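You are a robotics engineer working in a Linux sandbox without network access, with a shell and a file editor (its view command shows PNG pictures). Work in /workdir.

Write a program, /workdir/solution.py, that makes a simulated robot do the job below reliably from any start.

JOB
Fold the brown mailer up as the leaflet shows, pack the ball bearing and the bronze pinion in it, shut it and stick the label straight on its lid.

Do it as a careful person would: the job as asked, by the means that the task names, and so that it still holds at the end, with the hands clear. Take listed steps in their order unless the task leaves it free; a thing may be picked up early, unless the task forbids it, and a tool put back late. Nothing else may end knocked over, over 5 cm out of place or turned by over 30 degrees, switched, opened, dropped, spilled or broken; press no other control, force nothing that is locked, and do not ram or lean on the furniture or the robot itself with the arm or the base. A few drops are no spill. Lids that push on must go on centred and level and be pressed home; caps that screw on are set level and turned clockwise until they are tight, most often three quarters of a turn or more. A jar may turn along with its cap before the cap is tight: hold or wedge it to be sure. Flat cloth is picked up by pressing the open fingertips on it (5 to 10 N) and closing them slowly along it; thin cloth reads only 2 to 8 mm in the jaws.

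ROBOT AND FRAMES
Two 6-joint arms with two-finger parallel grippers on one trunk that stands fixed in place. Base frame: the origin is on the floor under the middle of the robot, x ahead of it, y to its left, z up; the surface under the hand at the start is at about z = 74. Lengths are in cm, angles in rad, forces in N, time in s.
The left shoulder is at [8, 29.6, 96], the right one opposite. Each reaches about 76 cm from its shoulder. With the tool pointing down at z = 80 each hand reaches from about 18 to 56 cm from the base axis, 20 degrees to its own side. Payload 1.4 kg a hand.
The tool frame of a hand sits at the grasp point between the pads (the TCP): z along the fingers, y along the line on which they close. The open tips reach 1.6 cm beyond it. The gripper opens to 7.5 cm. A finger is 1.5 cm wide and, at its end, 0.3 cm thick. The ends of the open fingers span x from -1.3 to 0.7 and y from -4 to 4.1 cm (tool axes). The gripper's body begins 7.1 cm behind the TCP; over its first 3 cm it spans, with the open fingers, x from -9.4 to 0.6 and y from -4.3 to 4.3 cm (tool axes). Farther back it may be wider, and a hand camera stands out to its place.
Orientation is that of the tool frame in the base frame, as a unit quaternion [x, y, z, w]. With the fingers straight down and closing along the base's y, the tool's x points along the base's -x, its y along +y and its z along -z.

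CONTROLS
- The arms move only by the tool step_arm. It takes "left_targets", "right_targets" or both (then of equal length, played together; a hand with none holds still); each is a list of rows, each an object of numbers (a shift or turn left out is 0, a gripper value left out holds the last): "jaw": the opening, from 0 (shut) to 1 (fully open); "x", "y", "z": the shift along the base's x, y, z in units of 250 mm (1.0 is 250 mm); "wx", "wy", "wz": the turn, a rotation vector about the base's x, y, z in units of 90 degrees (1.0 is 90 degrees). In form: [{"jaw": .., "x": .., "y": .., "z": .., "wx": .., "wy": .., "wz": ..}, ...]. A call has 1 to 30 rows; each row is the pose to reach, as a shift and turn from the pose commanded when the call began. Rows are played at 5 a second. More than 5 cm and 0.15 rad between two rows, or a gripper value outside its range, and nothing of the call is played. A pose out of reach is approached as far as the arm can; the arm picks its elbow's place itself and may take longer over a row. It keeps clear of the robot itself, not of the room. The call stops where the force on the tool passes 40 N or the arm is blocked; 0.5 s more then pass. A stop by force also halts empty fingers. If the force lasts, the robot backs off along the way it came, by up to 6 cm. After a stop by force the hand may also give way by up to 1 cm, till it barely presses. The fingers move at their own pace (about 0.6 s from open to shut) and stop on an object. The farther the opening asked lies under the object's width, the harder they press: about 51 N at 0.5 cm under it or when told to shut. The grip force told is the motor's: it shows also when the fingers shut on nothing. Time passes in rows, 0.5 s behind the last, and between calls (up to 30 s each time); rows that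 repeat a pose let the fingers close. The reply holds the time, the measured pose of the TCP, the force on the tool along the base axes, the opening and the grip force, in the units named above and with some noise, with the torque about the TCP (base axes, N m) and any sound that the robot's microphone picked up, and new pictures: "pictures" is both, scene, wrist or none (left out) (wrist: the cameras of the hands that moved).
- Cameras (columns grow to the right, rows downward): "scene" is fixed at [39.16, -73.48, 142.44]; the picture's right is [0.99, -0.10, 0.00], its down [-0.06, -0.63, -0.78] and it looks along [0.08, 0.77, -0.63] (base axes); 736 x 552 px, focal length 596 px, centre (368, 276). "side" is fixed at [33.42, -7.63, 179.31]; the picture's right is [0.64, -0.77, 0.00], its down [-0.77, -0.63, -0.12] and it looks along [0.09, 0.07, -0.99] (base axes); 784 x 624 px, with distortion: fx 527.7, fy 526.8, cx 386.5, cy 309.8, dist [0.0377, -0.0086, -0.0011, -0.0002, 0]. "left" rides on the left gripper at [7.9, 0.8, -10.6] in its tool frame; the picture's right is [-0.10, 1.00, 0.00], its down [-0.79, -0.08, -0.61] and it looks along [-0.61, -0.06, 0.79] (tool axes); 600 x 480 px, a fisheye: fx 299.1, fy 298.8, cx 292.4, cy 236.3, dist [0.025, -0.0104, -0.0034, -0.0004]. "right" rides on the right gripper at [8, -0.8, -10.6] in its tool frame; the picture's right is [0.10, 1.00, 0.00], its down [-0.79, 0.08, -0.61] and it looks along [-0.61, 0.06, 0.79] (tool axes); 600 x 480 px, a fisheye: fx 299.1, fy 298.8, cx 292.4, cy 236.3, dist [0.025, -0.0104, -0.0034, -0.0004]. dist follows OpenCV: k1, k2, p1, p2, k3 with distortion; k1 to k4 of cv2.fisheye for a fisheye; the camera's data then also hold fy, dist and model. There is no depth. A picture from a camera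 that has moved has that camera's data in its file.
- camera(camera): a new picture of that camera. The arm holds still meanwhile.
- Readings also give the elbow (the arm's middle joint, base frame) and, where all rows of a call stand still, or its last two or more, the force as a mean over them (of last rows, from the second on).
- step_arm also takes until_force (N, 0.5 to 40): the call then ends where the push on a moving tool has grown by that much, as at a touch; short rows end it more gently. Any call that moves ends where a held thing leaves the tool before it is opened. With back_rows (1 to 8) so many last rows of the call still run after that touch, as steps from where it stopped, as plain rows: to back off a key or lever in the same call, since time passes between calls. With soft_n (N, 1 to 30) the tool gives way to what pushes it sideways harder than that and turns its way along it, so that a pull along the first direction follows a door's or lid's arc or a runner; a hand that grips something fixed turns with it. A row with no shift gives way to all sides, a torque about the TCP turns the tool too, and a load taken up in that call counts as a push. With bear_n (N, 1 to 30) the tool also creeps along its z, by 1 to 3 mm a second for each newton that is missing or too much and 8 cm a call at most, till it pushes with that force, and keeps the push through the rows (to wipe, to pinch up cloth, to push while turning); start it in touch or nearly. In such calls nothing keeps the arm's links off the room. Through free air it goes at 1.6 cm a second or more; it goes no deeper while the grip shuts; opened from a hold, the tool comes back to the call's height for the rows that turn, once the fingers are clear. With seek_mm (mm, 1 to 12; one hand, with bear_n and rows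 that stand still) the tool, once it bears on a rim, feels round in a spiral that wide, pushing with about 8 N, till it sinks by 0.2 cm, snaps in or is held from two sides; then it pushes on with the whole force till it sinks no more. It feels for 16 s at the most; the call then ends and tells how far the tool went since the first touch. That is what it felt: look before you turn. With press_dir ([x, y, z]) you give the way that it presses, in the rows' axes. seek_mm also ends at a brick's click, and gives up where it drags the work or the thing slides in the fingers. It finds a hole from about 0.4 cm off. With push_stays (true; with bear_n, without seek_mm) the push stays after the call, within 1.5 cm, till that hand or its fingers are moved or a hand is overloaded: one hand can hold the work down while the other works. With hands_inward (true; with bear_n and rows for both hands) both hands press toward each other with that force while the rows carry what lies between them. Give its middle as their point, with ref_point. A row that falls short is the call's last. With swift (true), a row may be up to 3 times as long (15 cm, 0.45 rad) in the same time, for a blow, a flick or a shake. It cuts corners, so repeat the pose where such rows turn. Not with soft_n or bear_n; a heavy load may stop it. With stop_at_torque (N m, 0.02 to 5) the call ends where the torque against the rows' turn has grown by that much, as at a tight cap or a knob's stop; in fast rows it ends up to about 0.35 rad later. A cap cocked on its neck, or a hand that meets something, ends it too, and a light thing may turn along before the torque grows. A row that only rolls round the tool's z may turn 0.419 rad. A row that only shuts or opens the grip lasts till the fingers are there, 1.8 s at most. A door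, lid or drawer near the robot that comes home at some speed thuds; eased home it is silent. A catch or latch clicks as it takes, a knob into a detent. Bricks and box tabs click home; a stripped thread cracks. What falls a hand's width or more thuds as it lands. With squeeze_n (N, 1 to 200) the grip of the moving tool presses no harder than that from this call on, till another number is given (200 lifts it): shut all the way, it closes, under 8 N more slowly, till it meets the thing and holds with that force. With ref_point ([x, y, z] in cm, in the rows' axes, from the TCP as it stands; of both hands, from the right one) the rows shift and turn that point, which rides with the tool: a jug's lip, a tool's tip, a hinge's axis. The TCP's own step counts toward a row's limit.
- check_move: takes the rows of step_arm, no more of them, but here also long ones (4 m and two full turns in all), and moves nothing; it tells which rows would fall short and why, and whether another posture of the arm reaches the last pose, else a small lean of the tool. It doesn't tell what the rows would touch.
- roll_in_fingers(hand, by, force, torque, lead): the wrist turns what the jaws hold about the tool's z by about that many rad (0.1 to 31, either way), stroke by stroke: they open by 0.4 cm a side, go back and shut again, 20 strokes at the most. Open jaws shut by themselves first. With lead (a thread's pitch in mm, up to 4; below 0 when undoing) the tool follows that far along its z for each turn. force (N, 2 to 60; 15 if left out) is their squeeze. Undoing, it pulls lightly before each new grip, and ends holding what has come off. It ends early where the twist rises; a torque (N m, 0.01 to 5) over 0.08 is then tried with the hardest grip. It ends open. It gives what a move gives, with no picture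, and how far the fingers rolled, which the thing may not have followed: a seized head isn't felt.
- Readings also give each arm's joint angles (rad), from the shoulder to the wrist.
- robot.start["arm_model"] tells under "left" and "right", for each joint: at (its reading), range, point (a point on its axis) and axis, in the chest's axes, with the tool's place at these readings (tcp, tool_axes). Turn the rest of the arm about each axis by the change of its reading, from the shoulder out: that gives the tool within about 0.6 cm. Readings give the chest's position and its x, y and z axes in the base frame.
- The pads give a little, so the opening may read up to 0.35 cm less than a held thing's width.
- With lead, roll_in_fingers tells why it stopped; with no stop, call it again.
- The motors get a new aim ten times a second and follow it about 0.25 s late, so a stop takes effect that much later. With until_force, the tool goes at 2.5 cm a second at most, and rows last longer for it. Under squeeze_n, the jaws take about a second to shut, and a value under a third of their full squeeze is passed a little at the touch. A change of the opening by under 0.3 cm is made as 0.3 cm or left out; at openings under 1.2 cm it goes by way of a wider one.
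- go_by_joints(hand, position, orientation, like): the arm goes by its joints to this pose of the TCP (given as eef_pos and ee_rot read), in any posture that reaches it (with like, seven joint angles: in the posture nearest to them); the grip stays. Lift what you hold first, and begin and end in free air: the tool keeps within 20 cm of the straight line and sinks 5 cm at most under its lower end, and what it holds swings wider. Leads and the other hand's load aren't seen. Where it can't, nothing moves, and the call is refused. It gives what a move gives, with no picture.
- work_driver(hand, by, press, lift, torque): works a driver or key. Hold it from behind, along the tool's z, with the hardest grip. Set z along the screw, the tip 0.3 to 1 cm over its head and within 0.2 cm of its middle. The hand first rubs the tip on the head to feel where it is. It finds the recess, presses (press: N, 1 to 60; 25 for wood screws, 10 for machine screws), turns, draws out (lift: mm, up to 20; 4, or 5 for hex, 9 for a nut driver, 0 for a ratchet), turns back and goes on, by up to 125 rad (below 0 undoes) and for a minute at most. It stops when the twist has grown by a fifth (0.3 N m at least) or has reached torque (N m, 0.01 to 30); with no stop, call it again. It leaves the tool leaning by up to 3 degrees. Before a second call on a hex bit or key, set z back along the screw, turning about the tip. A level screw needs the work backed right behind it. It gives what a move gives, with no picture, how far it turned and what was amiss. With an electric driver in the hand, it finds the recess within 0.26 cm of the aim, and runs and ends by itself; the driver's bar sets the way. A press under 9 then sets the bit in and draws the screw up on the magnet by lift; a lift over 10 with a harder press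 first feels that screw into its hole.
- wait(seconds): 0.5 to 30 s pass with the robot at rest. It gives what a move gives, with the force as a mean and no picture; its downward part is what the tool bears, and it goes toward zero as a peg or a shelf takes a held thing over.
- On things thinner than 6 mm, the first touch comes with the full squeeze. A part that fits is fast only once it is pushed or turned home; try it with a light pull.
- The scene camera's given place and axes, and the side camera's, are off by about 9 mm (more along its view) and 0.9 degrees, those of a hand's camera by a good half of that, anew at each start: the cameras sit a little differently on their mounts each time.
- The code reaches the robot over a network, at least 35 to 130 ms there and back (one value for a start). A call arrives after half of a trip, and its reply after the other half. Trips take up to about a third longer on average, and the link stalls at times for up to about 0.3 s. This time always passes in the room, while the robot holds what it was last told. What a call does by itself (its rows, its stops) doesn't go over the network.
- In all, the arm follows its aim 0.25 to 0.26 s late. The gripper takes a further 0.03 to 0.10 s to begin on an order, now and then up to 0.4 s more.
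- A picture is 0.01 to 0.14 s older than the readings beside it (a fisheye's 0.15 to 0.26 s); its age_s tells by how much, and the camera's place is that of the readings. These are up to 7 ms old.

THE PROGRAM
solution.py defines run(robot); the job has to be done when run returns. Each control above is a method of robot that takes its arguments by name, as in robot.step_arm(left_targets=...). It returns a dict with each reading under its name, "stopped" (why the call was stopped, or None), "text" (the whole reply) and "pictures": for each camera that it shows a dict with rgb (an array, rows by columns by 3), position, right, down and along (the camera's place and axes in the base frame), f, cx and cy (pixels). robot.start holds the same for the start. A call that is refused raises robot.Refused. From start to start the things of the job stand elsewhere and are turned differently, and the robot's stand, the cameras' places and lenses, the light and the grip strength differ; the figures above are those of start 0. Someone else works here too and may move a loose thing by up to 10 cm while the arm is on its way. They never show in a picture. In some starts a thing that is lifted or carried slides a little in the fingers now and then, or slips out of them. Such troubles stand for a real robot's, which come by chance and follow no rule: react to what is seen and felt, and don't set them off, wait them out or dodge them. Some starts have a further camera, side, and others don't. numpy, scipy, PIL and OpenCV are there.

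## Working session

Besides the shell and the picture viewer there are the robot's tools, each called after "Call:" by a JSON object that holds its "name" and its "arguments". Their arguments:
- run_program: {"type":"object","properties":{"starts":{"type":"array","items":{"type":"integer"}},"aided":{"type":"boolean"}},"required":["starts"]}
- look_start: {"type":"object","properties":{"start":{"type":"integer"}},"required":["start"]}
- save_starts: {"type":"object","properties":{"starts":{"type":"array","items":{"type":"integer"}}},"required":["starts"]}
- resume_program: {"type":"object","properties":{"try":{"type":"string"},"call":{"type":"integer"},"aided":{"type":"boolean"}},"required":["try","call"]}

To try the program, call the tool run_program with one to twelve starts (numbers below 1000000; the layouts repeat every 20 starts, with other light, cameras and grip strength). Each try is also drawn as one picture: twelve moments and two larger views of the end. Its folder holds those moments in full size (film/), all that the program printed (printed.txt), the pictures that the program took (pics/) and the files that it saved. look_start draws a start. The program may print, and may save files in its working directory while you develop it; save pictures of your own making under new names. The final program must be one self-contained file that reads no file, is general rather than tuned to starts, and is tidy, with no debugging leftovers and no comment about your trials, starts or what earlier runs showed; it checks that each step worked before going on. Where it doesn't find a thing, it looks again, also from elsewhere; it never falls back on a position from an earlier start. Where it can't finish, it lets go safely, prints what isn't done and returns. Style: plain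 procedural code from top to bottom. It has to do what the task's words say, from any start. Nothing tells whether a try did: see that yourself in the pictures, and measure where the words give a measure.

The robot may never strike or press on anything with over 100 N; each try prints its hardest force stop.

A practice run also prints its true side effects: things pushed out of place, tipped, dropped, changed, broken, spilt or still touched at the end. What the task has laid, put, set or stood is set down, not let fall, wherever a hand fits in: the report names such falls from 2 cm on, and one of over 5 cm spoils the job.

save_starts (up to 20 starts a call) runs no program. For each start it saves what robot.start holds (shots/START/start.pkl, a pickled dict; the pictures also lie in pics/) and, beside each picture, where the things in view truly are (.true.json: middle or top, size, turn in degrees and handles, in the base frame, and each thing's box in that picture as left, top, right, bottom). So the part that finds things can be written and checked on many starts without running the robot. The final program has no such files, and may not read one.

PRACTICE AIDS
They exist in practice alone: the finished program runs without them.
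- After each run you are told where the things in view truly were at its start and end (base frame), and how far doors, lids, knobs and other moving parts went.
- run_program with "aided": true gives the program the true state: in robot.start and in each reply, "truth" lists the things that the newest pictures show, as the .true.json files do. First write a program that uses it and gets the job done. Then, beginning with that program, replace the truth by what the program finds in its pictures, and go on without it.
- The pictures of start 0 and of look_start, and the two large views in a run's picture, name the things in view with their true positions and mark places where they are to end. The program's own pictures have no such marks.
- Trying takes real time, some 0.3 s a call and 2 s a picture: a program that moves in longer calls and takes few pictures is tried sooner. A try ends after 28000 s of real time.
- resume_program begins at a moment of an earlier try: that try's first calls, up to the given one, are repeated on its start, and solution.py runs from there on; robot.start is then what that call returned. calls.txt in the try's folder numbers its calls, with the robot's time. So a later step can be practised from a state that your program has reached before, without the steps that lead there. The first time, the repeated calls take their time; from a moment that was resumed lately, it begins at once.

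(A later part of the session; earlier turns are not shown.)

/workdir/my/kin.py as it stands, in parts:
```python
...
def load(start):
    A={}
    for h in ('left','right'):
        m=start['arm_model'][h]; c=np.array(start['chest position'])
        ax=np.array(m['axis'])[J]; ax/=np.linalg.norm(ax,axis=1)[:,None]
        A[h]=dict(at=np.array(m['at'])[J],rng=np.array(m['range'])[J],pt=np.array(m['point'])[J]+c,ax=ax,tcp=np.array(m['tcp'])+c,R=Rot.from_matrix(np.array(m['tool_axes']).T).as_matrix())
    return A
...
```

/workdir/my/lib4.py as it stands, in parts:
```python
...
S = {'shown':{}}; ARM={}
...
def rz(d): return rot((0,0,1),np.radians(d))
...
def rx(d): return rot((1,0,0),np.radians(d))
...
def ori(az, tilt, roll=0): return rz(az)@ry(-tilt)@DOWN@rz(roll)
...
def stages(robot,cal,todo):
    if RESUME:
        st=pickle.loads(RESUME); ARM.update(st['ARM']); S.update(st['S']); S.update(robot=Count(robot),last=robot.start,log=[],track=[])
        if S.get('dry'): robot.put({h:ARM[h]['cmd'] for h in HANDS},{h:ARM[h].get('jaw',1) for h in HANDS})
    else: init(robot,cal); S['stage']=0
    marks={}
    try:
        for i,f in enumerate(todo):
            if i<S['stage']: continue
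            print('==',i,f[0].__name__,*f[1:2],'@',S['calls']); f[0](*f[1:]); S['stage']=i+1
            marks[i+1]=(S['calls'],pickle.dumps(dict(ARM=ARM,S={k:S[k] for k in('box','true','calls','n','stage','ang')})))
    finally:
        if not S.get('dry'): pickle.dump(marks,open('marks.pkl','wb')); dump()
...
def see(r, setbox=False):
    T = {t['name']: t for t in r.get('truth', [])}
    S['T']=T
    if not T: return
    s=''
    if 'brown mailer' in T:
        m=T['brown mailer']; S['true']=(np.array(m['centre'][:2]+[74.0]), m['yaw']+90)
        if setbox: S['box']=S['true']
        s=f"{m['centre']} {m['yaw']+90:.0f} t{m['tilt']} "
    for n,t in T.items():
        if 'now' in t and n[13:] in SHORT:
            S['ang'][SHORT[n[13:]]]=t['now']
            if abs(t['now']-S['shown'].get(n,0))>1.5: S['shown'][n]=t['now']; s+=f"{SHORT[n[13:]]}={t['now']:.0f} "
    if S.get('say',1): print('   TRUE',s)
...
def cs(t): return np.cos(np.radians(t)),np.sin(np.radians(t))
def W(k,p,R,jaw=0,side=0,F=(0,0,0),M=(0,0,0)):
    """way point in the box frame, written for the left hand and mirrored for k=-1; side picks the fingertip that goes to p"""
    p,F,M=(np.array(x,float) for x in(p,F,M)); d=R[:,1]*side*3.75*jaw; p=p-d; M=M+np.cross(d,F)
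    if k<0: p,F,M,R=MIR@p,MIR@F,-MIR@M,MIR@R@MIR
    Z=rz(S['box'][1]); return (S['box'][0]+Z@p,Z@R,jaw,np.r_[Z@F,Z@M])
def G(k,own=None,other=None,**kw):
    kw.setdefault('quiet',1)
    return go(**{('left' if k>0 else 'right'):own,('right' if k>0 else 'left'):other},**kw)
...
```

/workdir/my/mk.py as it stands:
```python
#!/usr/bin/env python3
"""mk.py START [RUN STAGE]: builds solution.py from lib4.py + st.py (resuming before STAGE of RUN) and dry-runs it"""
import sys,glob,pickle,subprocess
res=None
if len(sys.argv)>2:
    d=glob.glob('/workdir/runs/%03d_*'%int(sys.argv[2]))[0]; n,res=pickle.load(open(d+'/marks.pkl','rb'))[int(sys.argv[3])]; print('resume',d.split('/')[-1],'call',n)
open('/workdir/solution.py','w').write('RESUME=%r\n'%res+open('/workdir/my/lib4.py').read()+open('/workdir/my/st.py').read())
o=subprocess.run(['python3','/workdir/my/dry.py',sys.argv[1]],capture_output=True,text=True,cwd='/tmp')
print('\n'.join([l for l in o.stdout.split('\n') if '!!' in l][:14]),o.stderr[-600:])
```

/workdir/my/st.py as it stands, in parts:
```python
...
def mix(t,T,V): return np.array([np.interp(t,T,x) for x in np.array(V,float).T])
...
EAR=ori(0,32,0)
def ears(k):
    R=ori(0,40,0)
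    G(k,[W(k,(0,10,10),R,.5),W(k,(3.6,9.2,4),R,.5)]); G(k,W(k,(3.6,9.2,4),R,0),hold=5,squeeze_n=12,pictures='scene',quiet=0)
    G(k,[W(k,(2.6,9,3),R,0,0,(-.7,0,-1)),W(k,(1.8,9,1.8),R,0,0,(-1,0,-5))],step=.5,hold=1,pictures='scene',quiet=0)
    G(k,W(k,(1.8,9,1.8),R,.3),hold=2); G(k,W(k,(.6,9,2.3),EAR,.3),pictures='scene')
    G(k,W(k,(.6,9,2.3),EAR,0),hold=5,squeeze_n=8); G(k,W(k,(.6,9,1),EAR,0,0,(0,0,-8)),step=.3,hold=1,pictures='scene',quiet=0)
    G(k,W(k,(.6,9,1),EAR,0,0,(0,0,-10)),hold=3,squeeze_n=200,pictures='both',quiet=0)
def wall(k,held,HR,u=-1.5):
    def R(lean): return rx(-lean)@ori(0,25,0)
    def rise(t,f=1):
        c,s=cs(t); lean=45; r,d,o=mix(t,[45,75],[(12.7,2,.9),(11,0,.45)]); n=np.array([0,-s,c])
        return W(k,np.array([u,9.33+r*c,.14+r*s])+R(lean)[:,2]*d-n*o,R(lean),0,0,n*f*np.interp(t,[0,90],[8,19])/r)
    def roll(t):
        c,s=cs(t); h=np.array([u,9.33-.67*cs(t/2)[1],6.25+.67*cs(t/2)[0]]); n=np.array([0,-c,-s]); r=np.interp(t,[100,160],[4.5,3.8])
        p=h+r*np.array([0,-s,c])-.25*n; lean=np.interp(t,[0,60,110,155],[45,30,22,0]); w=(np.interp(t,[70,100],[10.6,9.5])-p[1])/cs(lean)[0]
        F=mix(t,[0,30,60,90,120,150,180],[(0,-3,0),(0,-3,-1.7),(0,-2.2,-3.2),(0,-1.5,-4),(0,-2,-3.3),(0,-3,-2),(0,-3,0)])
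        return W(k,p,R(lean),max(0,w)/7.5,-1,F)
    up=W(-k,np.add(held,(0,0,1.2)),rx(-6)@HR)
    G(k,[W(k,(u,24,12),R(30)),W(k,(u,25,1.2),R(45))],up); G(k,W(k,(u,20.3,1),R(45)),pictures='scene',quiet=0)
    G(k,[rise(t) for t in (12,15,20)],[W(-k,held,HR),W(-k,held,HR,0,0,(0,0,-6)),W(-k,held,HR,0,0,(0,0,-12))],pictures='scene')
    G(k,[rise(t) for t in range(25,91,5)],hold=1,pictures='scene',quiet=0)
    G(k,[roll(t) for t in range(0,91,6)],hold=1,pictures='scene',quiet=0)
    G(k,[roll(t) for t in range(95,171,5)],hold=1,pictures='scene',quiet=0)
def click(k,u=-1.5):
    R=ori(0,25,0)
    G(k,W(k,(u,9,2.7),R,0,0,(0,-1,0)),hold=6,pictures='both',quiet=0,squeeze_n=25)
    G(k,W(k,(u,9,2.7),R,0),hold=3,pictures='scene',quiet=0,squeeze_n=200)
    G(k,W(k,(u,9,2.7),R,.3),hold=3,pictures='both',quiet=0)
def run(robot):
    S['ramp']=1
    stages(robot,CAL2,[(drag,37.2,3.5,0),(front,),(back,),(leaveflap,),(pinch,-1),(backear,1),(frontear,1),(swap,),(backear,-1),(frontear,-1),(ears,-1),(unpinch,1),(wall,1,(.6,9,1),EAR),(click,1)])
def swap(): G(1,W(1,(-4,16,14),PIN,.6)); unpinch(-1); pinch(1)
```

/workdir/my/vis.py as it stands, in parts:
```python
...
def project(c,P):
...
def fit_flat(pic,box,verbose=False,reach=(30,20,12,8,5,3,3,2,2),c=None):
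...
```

View /workdir/my/a.png

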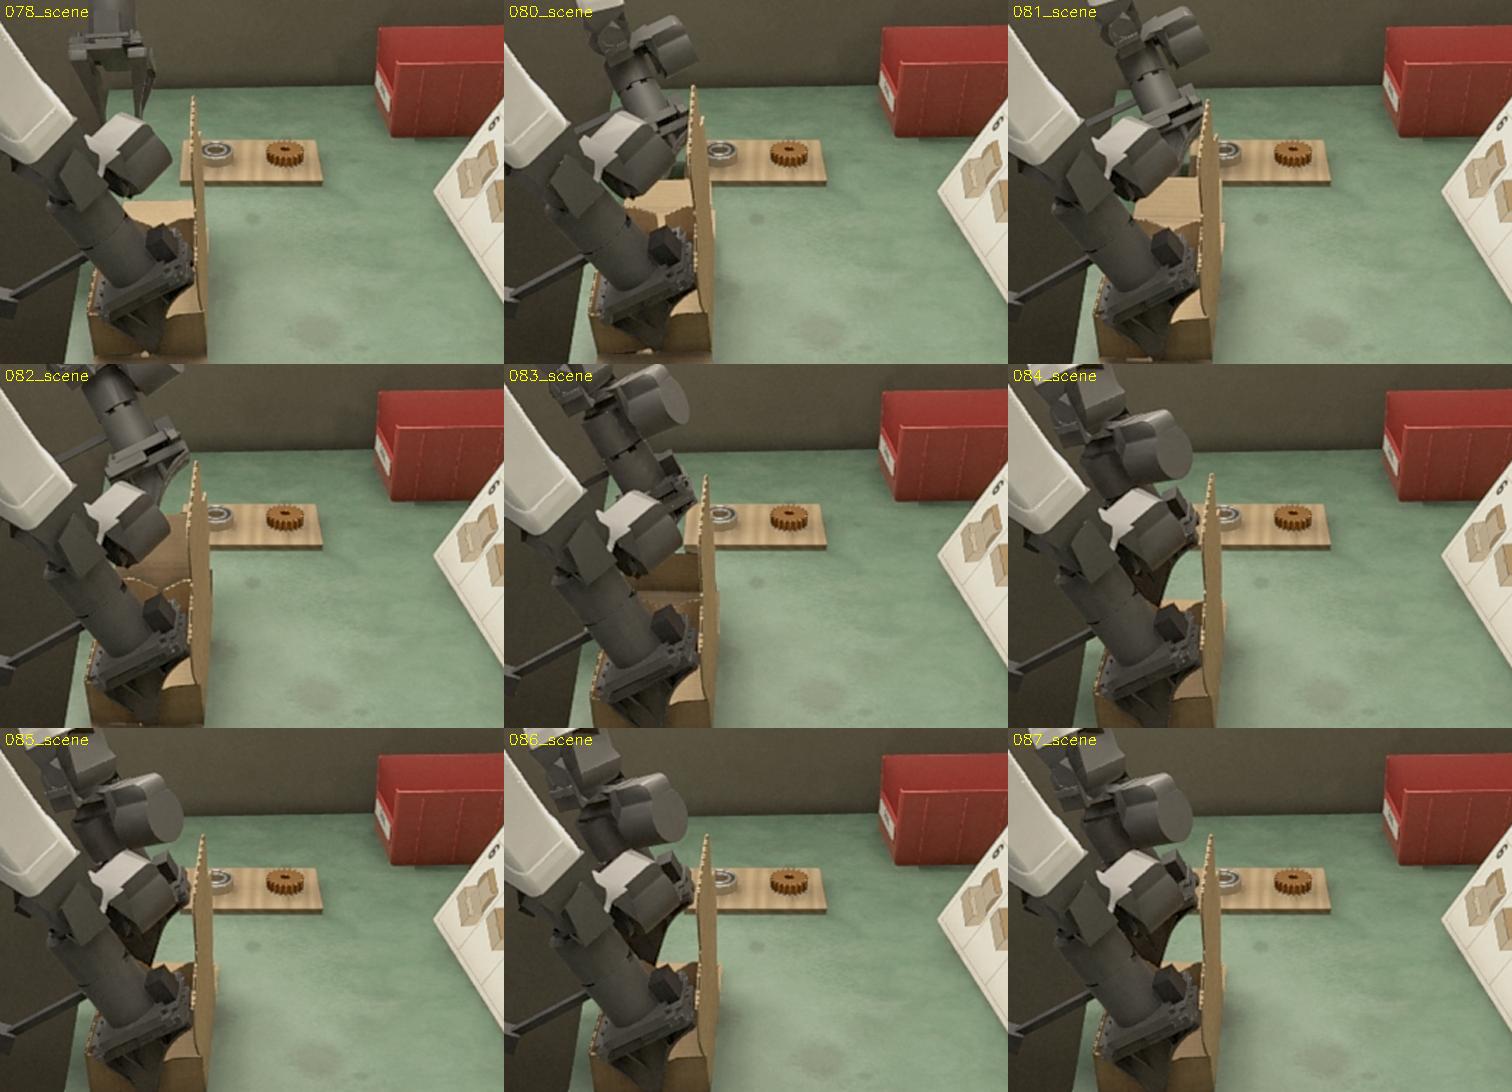

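```bash
cd /workdir && cat my/vis.py; ls runs/007_start2/pics | head -40; cat runs/036_start2/printed.txt | head -30
```

```text
import cv2,numpy as np,pickle
from kin import *
TABLE=74.0; CARD=0.28
def mirror(p): return [(u,-v) for u,v in p[::-1]]
def both(p): return p+mirror(p)
def make_panels():
    P={'base':(None,None,None,both([(-5.9,9.33),(5.9,9.33)])),
       'F':('base',(-5.9,0),(0,1),both([(-11.0,0.01),(-11.3,.8),(-12.0,1.15),(-12.0,9),(-5.9,9)])),
       'B':('base',(5.9,0),(0,-1),both([(5.9,9),(11.96,9)])),
       'LID':('B',(11.96,0),(0,-1),both([(11.96,8.23),(23.4,8.23)])),
       'tuck':('LID',(23.4,0),(0,-1),both([(23.4,7.7),(26.7,7.7),(27.8,7.4),(28.6,6.6),(28.9,5.5)]))}
    side={'fe':('F',9,[(-11.8,9),(-11.6,12),(-10.2,14.3),(-6.2,14.3),(-6.2,9)]),
          'be':('B',9,[(6.2,9),(6.2,14.3),(10.2,14.3),(11.6,12),(11.8,9)]),
          'o':('base',9.33,[(-6,9.33),(-6,15.44),(6,15.44),(6,9.33)]),
          't':('*o',15.44,[(-5.65,15.44),(-5.65,16.11),(5.65,16.11),(5.65,15.44)]),
          'i':('*t',16.11,[(-5.65,16.11),(-5.3,22.0),(5.3,22.0),(5.65,16.11)]),
          'w':('LID',8.23,[(12.3,8.23),(12.9,9.8),(14.3,11.4),(17.1,13.4),(21.1,13.4),(22.8,8.23)])}
    for s,k in (('l',1),('r',-1)):
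        for n,(par,v,poly) in side.items():
            P[s+n]=(par.replace('*',s),(0,k*v),(k,0),poly if k>0 else mirror(poly))
    return P
PANELS=make_panels(); NAMES=list(PANELS)
def frames(box,ang):
    """panel -> (R,t) taking flat coords (mid-plane z=0) to the world"""
    T={'base':(rz(box[2]),np.array([box[0],box[1],TABLE+CARD/2]))}
    for n,(par,pt,ax,_) in PANELS.items():
        if par:
            R,t=T[par]; H=rot((*ax,0),np.radians(ang.get(n,0))); p=np.array([*pt,0.])
            T[n]=(R@H,t+R@(p-H@p))
    return T
def camera(pic):
    c=dict(pic); c['R']=Rot.from_matrix(np.array([pic['right'],pic['down'],pic['along']]).T).as_matrix(); c['p']=np.array(pic['position'],float); return c
def project(c,P):
    d=(P-c['p'])@c['R']; x,y,z=d[...,0],d[...,1],d[...,2]
    if c.get('model')=='fisheye':
        r=np.maximum(np.hypot(x,y),1e-9); t=np.arctan2(r,z); k=c['dist']; s=t*(1+k[0]*t**2+k[1]*t**4+k[2]*t**6+k[3]*t**8)/r; s=np.where(t<1.25,s,1e3); x=x*s;y=y*s
    else:
        x=x/z;y=y/z
        if 'dist' in c:
            k=c['dist']; r2=x*x+y*y; s=1+k[0]*r2+k[1]*r2*r2+k[4]*r2**3
            x,y=x*s+2*k[2]*x*y+k[3]*(r2+2*x*x),y*s+k[2]*(r2+2*y*y)+2*k[3]*x*y
    return np.stack([c['cx']+c['f']*x,c['cy']+c.get('fy',c['f'])*y],-1)
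def inside(poly,q):
    a=np.array(poly); b=np.roll(a,-1,0); x=q[...,0,None]; y=q[...,1,None]
    return (((a[:,1]>y)!=(b[:,1]>y))&(x<a[:,0]+(y-a[:,1])*(b[:,0]-a[:,0])/(b[:,1]-a[:,1]+1e-12))).sum(-1)%2==1
def outline(step=0.5):
    pts=[];nrm=[];own=[];seg=[]
    for n,(_,_,_,poly) in PANELS.items():
        a=np.array(poly,float)
        for k,(p,q) in enumerate(zip(a,np.roll(a,-1,0))):
            L=np.linalg.norm(q-p); m=int(round(L/step))
            for i in range(m): pts.append(p+(q-p)*(i+.5)/m); nrm.append(np.array([-(q-p)[1],(q-p)[0]])/L); own.append(NAMES.index(n)); seg.append(k)
    return np.array(pts),np.array(nrm),np.array(own),np.array(seg)
PTS,NRM,OWN,SEG=outline()
FREE=~np.any([inside(p[3],PTS+NRM*d) for p in PANELS.values() for d in (.05,.5)],0)
def sample(im,q): 
    q=np.asarray(q,'f4'); return cv2.remap(im,q.reshape(len(q),-1,2),None,cv2.INTER_LINEAR).reshape(q.shape[:-1]+im.shape[2:])
def fit_flat(pic,box,verbose=False,reach=(30,20,12,8,5,3,3,2,2),c=None):
    c=c or camera(pic); im=cv2.GaussianBlur(pic['rgb'].astype('f4'),(0,0),.8)
    rg=(im[...,0]-im[...,1])/(im[...,0]+im[...,1]+20); gb=(im[...,1]-im[...,2])/(im[...,1]+im[...,2]+20)
    R,t=frames(box,{})['base']; k=np.where(FREE)[0]
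    P=np.c_[PTS[k],np.full(len(k),CARD/2)]@R.T+t; N=np.c_[NRM[k],np.zeros(len(k))]@R.T; D=np.cross(N,[0,0,1])
    for r in reach:
        q=project(c,P); d=project(c,P+.01*D)-q; n=np.c_[-d[:,1],d[:,0]]; n/=np.linalg.norm(n,axis=1)[:,None]+1e-12
        n*=np.sign(((project(c,P+.01*N)-q)*n).sum(1))[:,None]
        s=np.arange(-r-6,r+6.1,.5); Q=q[:,None]+s[:,None]*n[:,None]
        red=np.log(sample(im[...,0].copy(),Q)+15); h=sample(rg,Q); lum=sample(im[...,1].copy(),Q)
        g=(red[:,10:-14]-red[:,14:-10]); ok=(h[:,6:-18]>.02)&(np.minimum(h[:,24:],h[:,20:-4])<-.03)&(lum[:,6:-18]>70)
        sc=np.where(ok,g,0)*np.exp(-.5*(s[12:-12]/r)**2); j=sc.argmax(1); i=np.arange(len(j)); good=(sc[i,j]>.08)&(j>0)&(j<g.shape[1]-1)
        j=np.clip(j,1,g.shape[1]-2); den=g[i,j-1]-2*g[i,j]+g[i,j+1]; e=s[12:-12][j]+np.clip(.25*(g[i,j-1]-g[i,j+1])/np.minimum(den,-1e-6),-.5,.5)
        G=np.stack([((project(c,P+.01*a)-q)*n).sum(1)/.01 for a in np.eye(3)],1)
        Jm=-np.c_[G,np.cross(P-c['p'],G)]; x=np.zeros(6)
        for _ in range(6):
            res=e-Jm@x; w=good/(1+(res/max(r/5,.5))**2)
            x=np.linalg.solve((Jm.T*w)@Jm+np.diag([3,3,3,300,300,300.])*r/5,(Jm.T*w)@e)
        c['p']=c['p']+x[:3]; c['R']=Rot.from_rotvec(x[3:]).as_matrix()@c['R']
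    res=e-Jm@x; good&=np.abs(res)<4
    return c,dict(n=good.sum(),rms=np.median(np.abs(res[good])) if good.any() else 9,k=k[good],cm=(res/((G*N).sum(1)))[good],q=(q+e[:,None]*n)[good],w=((G*N).sum(1))[good])
def draw(pic,c,box,ang={},col=(255,0,0),sc=1):
    o=cv2.resize(pic['rgb'][...,::-1].copy(),None,fx=sc,fy=sc,interpolation=cv2.INTER_CUBIC); T=frames(box,ang)
    for i,n in enumerate(NAMES):
        for q in project(c,np.c_[PTS[OWN==i],np.full((OWN==i).sum(),CARD/2)]@T[n][0].T+T[n][1]):
            if abs(q).max()<2000: cv2.circle(o,tuple(np.round(((q+.5)*sc-.5)*16).astype(int)),12,col,-1,cv2.LINE_AA,4)
    return o
000_left.json
000_left.png
000_right.json
000_right.png
000_scene.json
000_scene.png
000_side.json
000_side.png
002_right.json
002_right.png
003_right.json
003_right.png
005_right.json
005_right.png
006_right.json
006_right.png
007_right.json
007_right.png
009_right.json
009_right.png
010_right.json
010_right.png
011_right.json
011_right.png
013_right.json
013_right.png
014_right.json
014_right.png
015_right.json
015_right.png
016_right.json
016_right.png
018_right.json
018_right.png
019_right.json
019_right.png
021_right.json
021_right.png
022_right.json
022_right.png
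   TRUE [43.0, -0.7, 74.1] 7 t0 
== 0 drag 37.2 @ 0
   TRUE [37.3, 3.2, 74.2] -1 t0 
== 1 front @ 6
   TRUE [39.7, 3.1, 79.0] -1 t54 B=53 F=5 
   TRUE [37.3, 3.2, 74.1] -1 t0 F=1 B=15 
   TRUE [37.3, 3.2, 74.1] -1 t0 F=161 lfe=-77 rfe=-77 
   TRUE [37.3, 3.2, 74.1] -1 t0 F=87 lfe=-38 rfe=-38 
== 2 back @ 15
   TRUE [37.3, 3.2, 74.1] -1 t0 B=150 LID=2 rbe=-28 lbe=-28 
   TRUE [37.3, 3.2, 74.2] -1 t0 rbe=-13 lbe=-13 B=84 
== 3 leaveflap @ 23
== 4 pinch -1 @ 24
28 r [-6.1 -4.   3. ] got [-6.5 -4.4  2.4] F [-0.5, -0.2, 12.3] 0.21
== 5 backear 1 @ 28
31 l [4.4 4.9 1.6] got [5.2 4.5 2.3] F [-2.1, 2.9, 2.9]
   TRUE [37.2, 3.2, 74.1] -1 t0 lbe=165 B=69 
   TRUE [37.2, 3.2, 74.2] -1 t0 lbe=85 
== 6 frontear 1 @ 32
35 l [-5.6  6.   3.2] got [-5.3  5.8  3.2] F [-0.6, -0.1, -0.5] 1.47
   TRUE [37.4, 3.1, 74.2] -2 t0 lfe=165 
   TRUE [37.4, 3.1, 74.1] -2 t0 lfe=88 
== 7 swap @ 37
   TRUE [37.3, 3.1, 74.1] -2 t0 
45 l [-6.1  4.   3. ] got [-6.3  4.2  2.6] F [-0.9, -0.5, 14.2] 0.21
== 8 backear -1 @ 45
48 r [ 4.4 -4.9  1.6] got [ 5.2 -4.4  2.4] F [-0.9, -1.0, 0.3]
   TRUE [37.2, 3.1, 74.2] -2 t0 rbe=167 
   TRUE [37.2, 3.1, 74.2] -2 t0 rbe=86 
== 9 frontear -1 @ 49
```

```bash
cd /workdir && python3 -c "
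import numpy as np,cv2
t=np.load('my/tmpl.npy'); print(t.shape,t.dtype,t.max())
" && cat my/tmpl.py | head -50
```

```text
(940, 1000, 3) float32 212.1218
import cv2,numpy as np,pickle,json,glob
from kin import *
def proj(c,P):
    d=P-c['position']; x=d@c['right']; y=d@c['down']; z=d@c['along']
    if c.get('model')=='fisheye':
        r=np.hypot(x,y); t=np.arctan2(r,z); k=c['dist']; s=t*(1+k[0]*t**2+k[1]*t**4+k[2]*t**6+k[3]*t**8)/np.maximum(r,1e-9); x=x*s;y=y*s
    else:
        x=x/z;y=y/z
        if 'dist' in c:
            k=c['dist']; r2=x*x+y*y; s=1+k[0]*r2+k[1]*r2*r2+k[4]*r2**3
            x,y=x*s+2*k[2]*x*y+k[3]*(r2+2*x*x),y*s+k[2]*(r2+2*y*y)+2*k[3]*x*y
    return np.stack([c['cx']+c['f']*x,c['cy']+c.get('fy',c['f'])*y],-1)
if __name__=='__main__':
    s=20; us=np.arange(-15,32,1/s); vs=np.arange(-25,25,1/s)
    V,U=np.meshgrid(vs,us); ims=[]
    for i in range(20):
        st=pickle.load(open(f'../shots/{i}/start.pkl','rb'))
        m=[t for f in glob.glob(f'../shots/{i}/pics/*.true.json') for t in json.load(open(f))['things'] if t['name']=='brown mailer'][0]
        P=np.stack([U,V,0*U],-1)@rz(m['yaw']+90).T+np.array(m['centre'][:2]+[74.2])
        for n in ('scene','side'):
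            c=st['pictures'][n]
            if np.linalg.norm(c['position']-[45,0,74])>125: continue
            q=proj(c,P).astype('f4'); ims.append(cv2.remap(c['rgb'],q[...,0],q[...,1],cv2.INTER_CUBIC))
    def feat(im):
        f=cv2.GaussianBlur(im.astype('f4'),(0,0),2)+8; return np.clip((f[...,0]-f[...,1])/(f[...,0]+f[...,1])*6,-.6,.6)
    F=[feat(i) for i in ims]; ref=np.median(F,0).astype('f4'); out=[];Hs=[]
    for im,f in zip(ims,F):
        g=im.astype('f4')+8; ok=((g.max(2)-g.min(2))/g.max(2)>.17)&(g.max(2)>60); ok=cv2.erode(cv2.morphologyEx(ok.astype('u1'),cv2.MORPH_CLOSE,np.ones((11,11))),np.ones((15,15)))
        H=np.eye(3,dtype='f4')
        try:
            for b in (31,9): cc,H=cv2.findTransformECC(ref,f,H,cv2.MOTION_HOMOGRAPHY,(3,25,1e-5),ok,b)
        except cv2.error: continue
        w=cv2.warpPerspective(im,H,im.shape[1::-1],flags=cv2.WARP_INVERSE_MAP|cv2.INTER_CUBIC).astype('f4'); k=cv2.warpPerspective(ok,H,im.shape[1::-1],flags=cv2.WARP_INVERSE_MAP)
        w*=np.array([200,160,110])/np.median(w[(np.abs(V)<8)&(U>6)&(U<22)],0); w[k==0]=np.nan
        if cc>.85: out.append(w)
    print(len(out)); M=np.nan_to_num(np.nanmedian(out,0)); np.save('tmpl.npy',M)
    M=(M+M[:,::-1])/2
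    o=np.clip(M[::-1,:len(vs)//2+40][...,::-1],0,255).astype('u1'); o=cv2.resize(o,None,fx=1.6,fy=1.6); o=np.ascontiguousarray(o)
    for u in range(-14,32,1):
        for v in range(-24,2,1):
            cv2.circle(o,(int((v+25)*32),int((32-u)*32)),2 if u%5==0 and v%5==0 else 1,(255,0,0),-1)
        cv2.putText(o,str(u),(0,int((32-u)*32)+4),0,.4,(255,255,255))
    for v in range(-24,2): cv2.putText(o,str(-v),(int((v+25)*32)-6,12),0,.4,(255,255,255))
    cv2.imwrite('a.png',o)
```

```bash
cd /workdir && python3 my/mont.py 7 right 0:12 4 .62
```

```text
/workdir/runs/007_start2 20
(894, 1488, 3)
```

View /workdir/my/a.png

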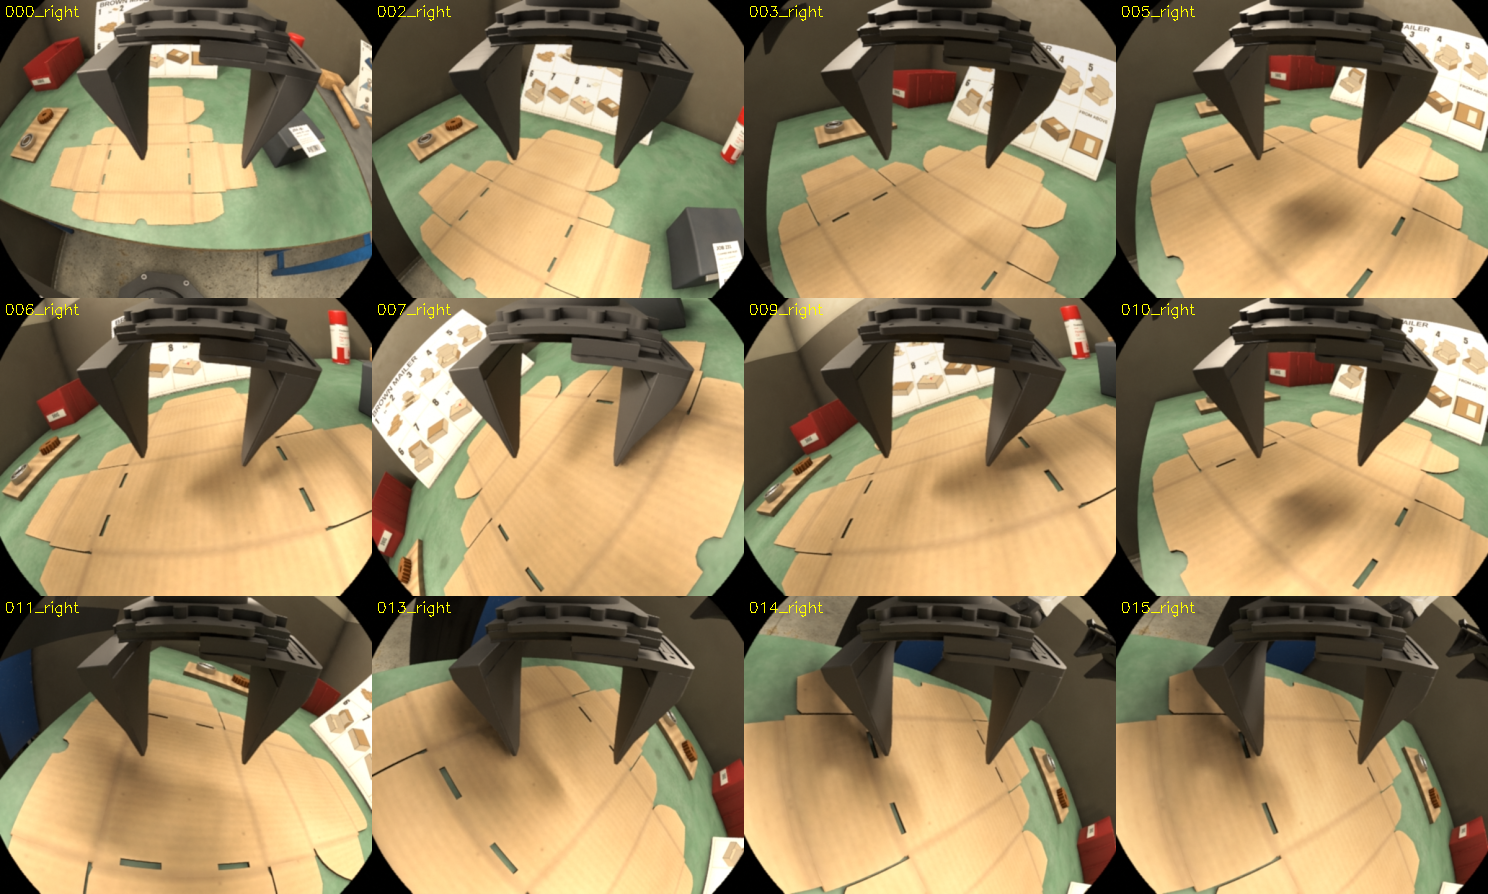

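```bash
cd /workdir/my && cat > t13.py <<'E'
from vis import *
L=pickle.load(open('../runs/007_start2/log.pkl','rb')); box=(43,-.7,7)
ims=[]
us=np.arange(-7,7,.02); vs=np.arange(4,24,.02); V,U=np.meshgrid(vs,us)
out=[]
for r in L['log']:
    for h in ('left','right'):
        if h in r['pictures']:
            pic=r['pictures'][h]
            try: c,i=fit_flat(pic,box)
            except Exception as e: continue
            for k in (1,-1):
                P=np.stack([U,k*V,0*U+.28],-1)@rz(box[2]).T+[box[0],box[1],74]
                d=np.linalg.norm(P[350,300]-c['p']); q=project(c,P).astype('f4')
                if i['rms']<.5 and (q[350,300]>30).all() and (q[350,300]<[570,450]).all(): out.append((d,cv2.remap(pic['rgb'][...,::-1].copy(),q[...,0],q[...,1],cv2.INTER_CUBIC)))
out.sort(key=lambda x:x[0]); print([round(o[0]) for o in out])
T=[]
for d,o in out[:12:3]:
    o=o.copy()
    for v in (8,9,9.33,15.44,16.11,22): cv2.line(o,(int((v-4)*50),330),(int((v-4)*50),370),(255,0,0),1); cv2.putText(o,str(v),(int((v-4)*50)-10,320),0,.35,(255,0,0))
    for u in range(-6,7): cv2.line(o,(190,int((u+7)*50)),(205,int((u+7)*50)),(255,0,0),1)
    T.append(o)
cv2.imwrite('a.png',cv2.resize(np.vstack([np.hstack(T[:2]),np.hstack(T[2:4])]),None,fx=.8,fy=.8,interpolation=cv2.INTER_AREA))
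E
python3 t13.py
```

```text
[13, 14, 14, 14, 14, 14, 14, 14, 15, 16, 16, 16, 16, 16, 17, 18, 18, 18, 19, 19, 19, 20, 20, 21, 21, 21, 21, 21, 21, 22, 22, 22, 23, 23, 24, 24, 24, 24, 24, 25, 25, 25, 26, 26, 27, 27, 28, 29, 29, 29, 29, 29, 29, 31, 31, 31, 33, 34, 35, 36, 36, 37]
```

View /workdir/my/a.png

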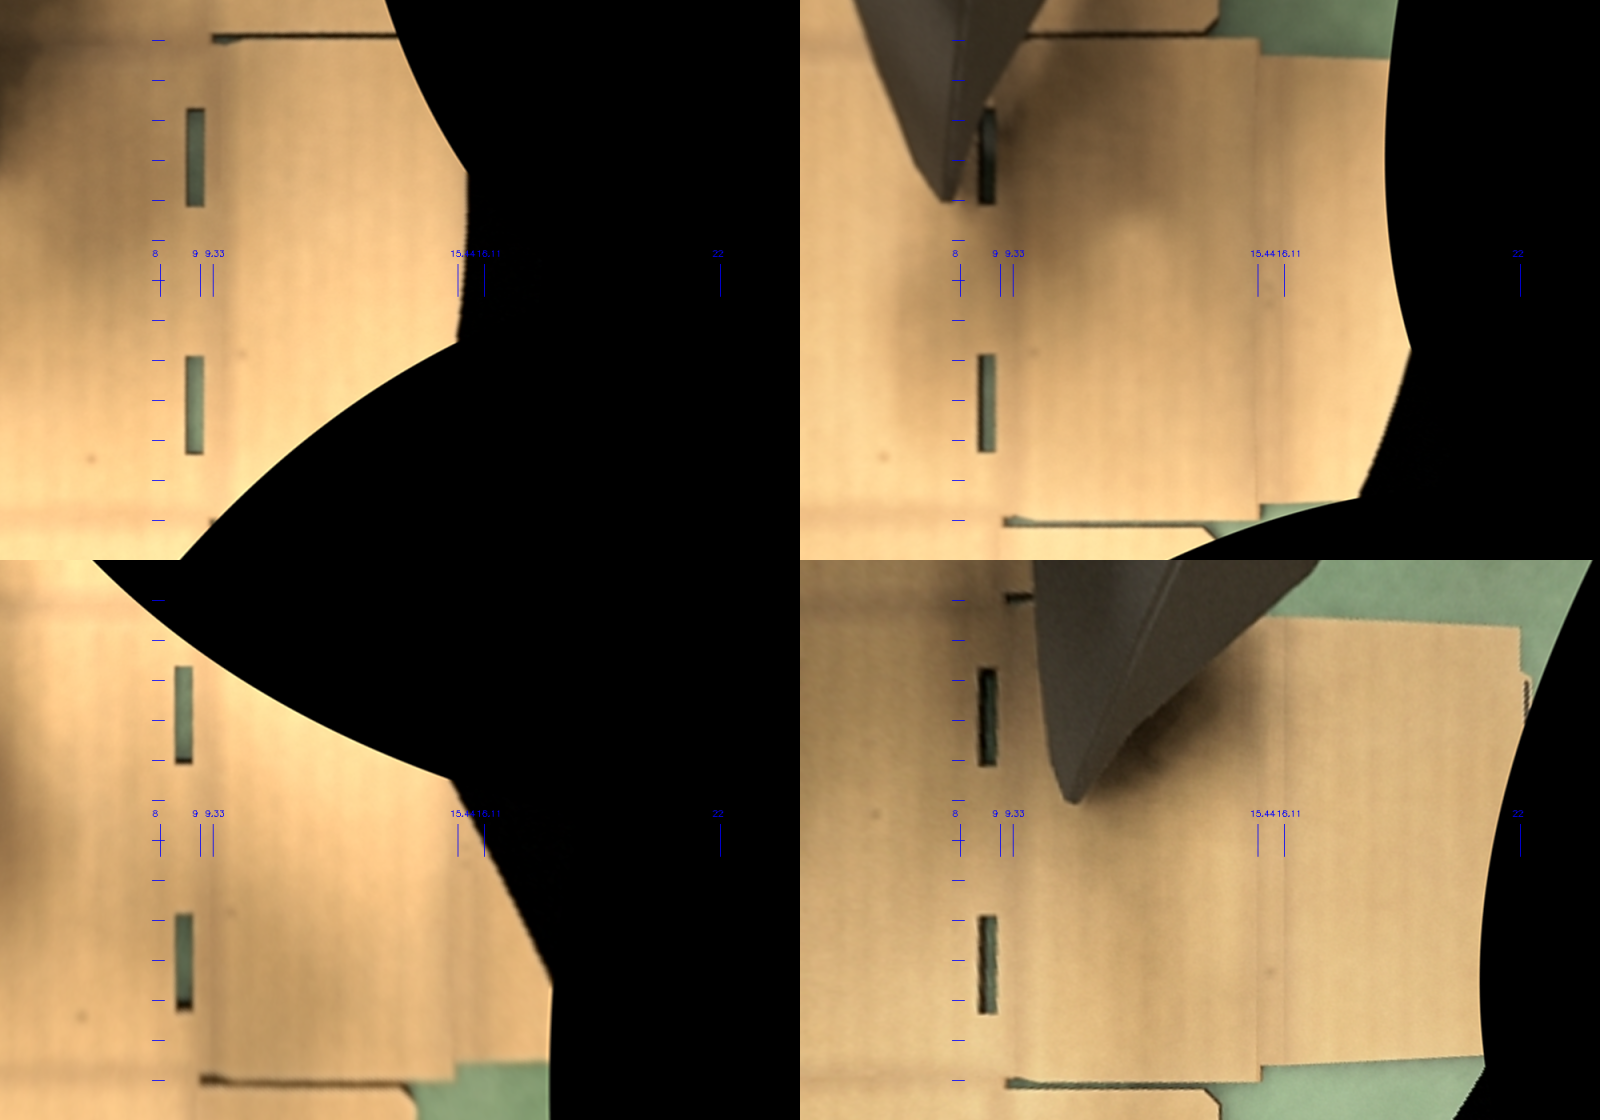

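```bash
cd /workdir
python3 - <<'E'
s=open('my/st.py').read()
a=s.index('def ears(k):'); b=s.index('def run(robot):')
new='''def ears(k):
    R=ori(0,40,0)
    G(k,[W(k,(0,10,10),R,.5),W(k,(3.6,9.2,4),R,.5)]); G(k,W(k,(3.6,9.2,4),R,0),hold=5,squeeze_n=12)
    G(k,[W(k,(2.6,9,3),R,0,0,(-.7,0,-1)),W(k,(1.8,9,1.8),R,0,0,(-1,0,-5))],step=.5,hold=1)
    G(k,W(k,(1.8,9,1.8),R,.3),hold=2); G(k,W(k,(.6,9,1.8),EAR,.3),pictures='scene')
    G(k,W(k,(.6,9,1.8),EAR,0),hold=5,squeeze_n=200,pictures='scene',quiet=0)
def wall(k,held,HR,u=-1.5):
    def R(lean): return rx(-lean)@ori(0,25,0)
    def rise(t,f=1):
        c,s=cs(t); lean=45; r,d,o=mix(t,[45,75],[(12.7,2,.9),(11,0,.45)]); n=np.array([0,-s,c])
        return W(k,np.array([u,9.33+r*c,.14+r*s])+R(lean)[:,2]*d-n*o,R(lean),0,0,n*f*np.interp(t,[0,90],[8,19])/r)
    def roll(t):
        c,s=cs(t); h=np.array([u,9.33-.67*cs(t/2)[1],6.25+.67*cs(t/2)[0]]); n=np.array([0,-c,-s]); r=np.interp(t,[100,160],[4.5,3.8])
        p=h+r*np.array([0,-s,c])-.25*n; lean=np.interp(t,[0,60,110,155],[45,30,22,0]); w=(np.interp(t,[70,100],[10.6,9.5])-p[1])/cs(lean)[0]
        F=mix(t,[0,30,60,90,120,150,180],[(0,-3,0),(0,-3,-1.7),(0,-2.2,-3.2),(0,-1.5,-4),(0,-2,-3.3),(0,-3,-2),(0,-3,0)])
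        return W(k,p,R(lean),max(0,w)/7.5,-1,F)
    up=W(-k,np.add(held,(0,0,1.2)),rx(-6)@HR)
    G(k,[W(k,(u,24,12),R(30)),W(k,(u,25,1.2),R(45))],up); G(k,W(k,(u,20.3,1),R(45)),pictures='scene')
    G(k,[rise(t) for t in (12,15,20)],W(-k,np.add(held,(0,0,.2)),HR),pictures='scene')
    G(k,[rise(t) for t in range(25,91,5)],hold=1,pictures='scene',quiet=0)
    G(k,[roll(t) for t in range(0,91,6)],hold=1,pictures='scene',quiet=0)
    G(k,[roll(t) for t in range(95,161,5)],hold=1,pictures='scene',quiet=0)
def click(k,held,HR,u=-1.5):
    R=ori(0,25,0)
    G(k,W(k,(u,9,2.7),R,.2,0,(0,-1,0)),hold=2,pictures='scene',quiet=0)
    G(k,W(k,(u,9,2.7),R,0),hold=6,pictures='both',quiet=0,squeeze_n=6)
    G(k,None,W(-k,np.add(held,(0,0,-.6)),HR,0,0,(0,0,-8)),hold=3,pictures='scene',quiet=0)
    G(k,W(k,(u,9,1.7),R,0,0,(0,0,-5)),hold=3,pictures='scene',quiet=0)
    G(k,W(k,(u,9,1.7),R,.3),hold=3,pictures='both',quiet=0)
'''
s=s[:a]+new+s[b:]
s=s.replace("(wall,1,(.6,9,1),EAR),(click,1)","(wall,1,(.6,9,1.8),EAR),(click,1,(.6,9,1.8),EAR)")
open('my/st.py','w').write(s)
E
python3 my/mk.py 2 36 10
```

```text
resume 036_start2 call 54
 
```

Call:
{"name": "resume_program", "arguments": {"try": "036_start2", "call": 54, "aided": true}}

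```text
start 2: the program ran to its end; ended at 192 s after 20 calls; force stops 0; side effects: rp box right front ear is still touched; rp box right back ear is still touched; rp box left inner is still touched; picture: runs/037_start2/film.png
truly, at the start (base frame, cm): brown mailer middle [43.0, -0.7, 74.1], turned -83.0 degrees; ball bearing middle [45.4, 35.4, 76.0], turned -93.0 degrees; brown mailer inside top [43.4, -0.7, 74.3], turned -83.0 degrees; bronze pinion middle [55.4, 35.0, 76.0], turned -93.0 degrees; label middle [47.3, -33.3, 81.5], turned -70.0 degrees; brown mailer right front ear middle [35.6, -13.3, 74.1], turned to -0.0 degrees (shut 90.0, open 0.0); brown mailer front wall middle [34.1, -1.8, 74.1], turned to 0.0 degrees (shut 90.0, open 0.0); brown mailer right outer wall middle [44.4, -13.0, 74.1], turned to -0.0 degrees (shut 90.0, open 0.0); brown mailer right wall top middle [44.8, -16.4, 74.1], turned to 0.0 degrees (shut 90.0, open 0.0); brown mailer right inner wall middle [45.2, -19.7, 74.1], turned to 0.0 degrees (shut 90.0, open 0.0); brown mailer left front ear middle [32.9, 9.8, 74.1], turned to -0.0 degrees (shut 90.0, open 0.0); brown mailer right back ear middle [53.1, -11.2, 74.1], turned to 0.0 degrees (shut 90.0, open 0.0); brown mailer back wall middle [51.9, 0.3, 74.1], turned to -0.0 degrees (shut 90.0, open 0.0); brown mailer left outer wall middle [41.5, 11.6, 74.1], turned to -0.0 degrees (shut 90.0, open 0.0); label feeder middle [51.5, -31.7, 77.7], turned -70.0 degrees; brown mailer left wall top middle [41.1, 15.0, 74.1], turned to 0.0 degrees (shut 90.0, open 0.0)
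truly, at the end (base frame, cm): brown mailer middle [37.0, 2.7, 74.1], turned -92.0 degrees; ball bearing middle [45.4, 35.4, 76.0], turned -93.0 degrees; brown mailer inside top [37.4, 2.7, 74.3], turned -92.0 degrees; bronze pinion middle [55.4, 35.0, 76.0], turned -93.0 degrees; label middle [47.3, -33.3, 81.5], turned -70.0 degrees; brown mailer left front ear middle [33.9, 11.8, 77.2], turned to 89.4 degrees (shut 90.0, open 0.0); brown mailer left inner wall middle [37.3, 10.6, 77.4], turned to 75.9 degrees (shut 90.0, open 0.0); brown mailer left outer wall middle [37.4, 12.1, 77.2], turned to 88.9 degrees (shut 90.0, open 0.0); brown mailer left wall top middle [37.4, 11.8, 80.3], turned to 88.3 degrees (shut 90.0, open 0.0); brown mailer right front ear middle [33.1, -6.1, 77.2], turned to 91.1 degrees (shut 90.0, open 0.0); brown mailer right back ear middle [40.1, -6.4, 77.3], turned to 91.0 degrees (shut 90.0, open 0.0); brown mailer right outer wall middle [36.5, -9.7, 74.2], turned to 0.8 degrees (shut 90.0, open 0.0); brown mailer left back ear middle [40.9, 11.5, 77.3], turned to 89.4 degrees (shut 90.0, open 0.0); brown mailer right wall top middle [36.3, -13.1, 74.2], turned to 0.4 degrees (shut 90.0, open 0.0); brown mailer front wall middle [30.9, 2.9, 77.2], turned to 86.5 degrees (shut 90.0, open 0.0); brown mailer right inner wall middle [36.2, -16.4, 74.3], turned to 0.3 degrees (shut 90.0, open 0.0)
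truly, parts that move: brown mailer right front ear turns from 90 (shut) to 0 (open) degrees: -0 at the start, -76.9 to 162.8 on the way, 91.1 at the end; brown mailer front wall turns from 90 (shut) to 0 (open) degrees: 0 at the start, 0 to 160.9 on the way, 86.5 at the end; brown mailer right outer wall turns from 90 (shut) to 0 (open) degrees: -0 at the start, -0.5 to 1.7 on the way, 0.8 at the end; brown mailer right wall top turns from 90 (shut) to 0 (open) degrees: 0 at the start, -0.3 to 0.4 on the way, 0.4 at the end; brown mailer right inner wall turns from 90 (shut) to 0 (open) degrees: 0 at the start, 0 to 0.4 on the way, 0.3 at the end; brown mailer left front ear turns from 90 (shut) to 0 (open) degrees: -0 at the start, -76.9 to 165.3 on the way, 89.4 at the end; brown mailer right back ear turns from 90 (shut) to 0 (open) degrees: 0 at the start, -28.5 to 167.3 on the way, 91 at the end; brown mailer back wall turns from 90 (shut) to 0 (open) degrees: -0 at the start, -0 to 149.7 on the way, 84.7 at the end
== 10 ears -1 @ 54
   TRUE [37.3, 3.1, 74.2] -2 t0 rfe=81 rbe=86 lfe=88 F=86 lbe=85 B=85 
60 r [ 0.6 -9.   1.8] got [ 0.5 -9.1  1.7] F [-2.1, 0.5, 1.3] 0.21
   TRUE [37.3, 3.1, 74.2] -2 t0 rfe=88 rbe=88 
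== 11 unpinch 1 @ 60
   TRUE [37.3, 3.1, 74.2] -2 t0 
== 12 wall 1 @ 63
   TRUE [37.4, 2.1, 75.9] -3 t5 rfe=91 rbe=91 
   TRUE [37.6, 2.6, 74.3] -5 t0 rfe=88 rbe=89 li=7 lt=8 lo=14 
67 l [-1.5  9.8 11.1] got [-1.6  9.6 11.4] F [2.2, 1.4, 0.3]
   TRUE [36.9, 2.2, 74.3] -1 t0 rfe=93 rbe=93 lo=82 lbe=88 
68 l [-1.5  7.1  5.7] got [-1.9  6.8  5.4] F [-0.9, 1.0, 2.9] 6.22
   TRUE [36.6, 2.2, 74.2] 0 t0 lt=76 li=12 lfe=90 lo=90 
69 l [-1.5  8.3  2.9] got [-2.   7.1  3. ] F [-2.4, 1.8, 3.4] 2.37
   TRUE [36.6, 2.1, 74.2] 0 t0 li=64 lt=93 lbe=90 
== 13 click 1 @ 69
70 l [-1.5  9.   2.7] got [-1.8  7.5  3. ] F [-0.3, -2.1, 5.6] 1.74
   TRUE [36.8, 2.1, 74.2] -1 t0 li=78 lt=87 
71 l [-1.5  9.   2.7] got [-1.5  7.8  3. ] F [-0.3, -1.0, 4.1] 1.76
   TRUE [36.9, 2.5, 74.2] -2 t0 rfe=91 rbe=91 
72 r [ 0.6 -9.   1.2] got [ 0.1 -9.5  1.5] F [-4.1, -2.0, 14.5] 0.21
   TRUE [36.9, 2.5, 74.1] -2 t0 
73 l [-1.5  9.   1.7] got [-1.4  7.8  2.7] F [-3.4, -0.6, 15.0] 1.81
   TRUE [36.9, 2.5, 74.1] -2 t0 
74 l [-1.5  9.   1.7] got [-1.4  7.9  2. ] F [0.3, -1.8, 1.7] 2.31
   TRUE [37.0, 2.7, 74.1] -2 t0 li=76
```

```bash
cd /workdir && python3 - <<'E'
s=open('my/st.py').read()
a=s.index('def click(k,'); b=s.index('def run(robot):')
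new='''def click(k,held,HR,u=-1.5):
    R=ori(0,25,0); S['ramp']=0
    G(k,W(k,(u,8,2.7),R,.2,0,(0,-1,0)),hold=2)
    for n in (10,15,22,35,200,8): G(k,W(k,(u,8,2.7),R,0),hold=6,pictures='scene',quiet=0,squeeze_n=n)
    G(k,W(k,(u,8,2.7),R,.15),hold=3,pictures='both',quiet=0)
    G(k,W(k,(u,8,2.7),R,.3),hold=3,pictures='both',quiet=0)
'''
s=s[:a]+new+s[b:]
open('my/st.py','w').write(s)
E
sed -i "s/abs(t\['now'\]-S\['shown'\].get(n,0))>1.5/abs(t['now']-S['shown'].get(n,0))>S.get('tol',1.5)/; s/('box','true','calls','n','stage','ang')/('box','true','calls','n','stage','ang','shown')/" my/lib4.py; python3 my/mk.py 2 37 13
```

```text
resume 037_start2 call 69
 
```

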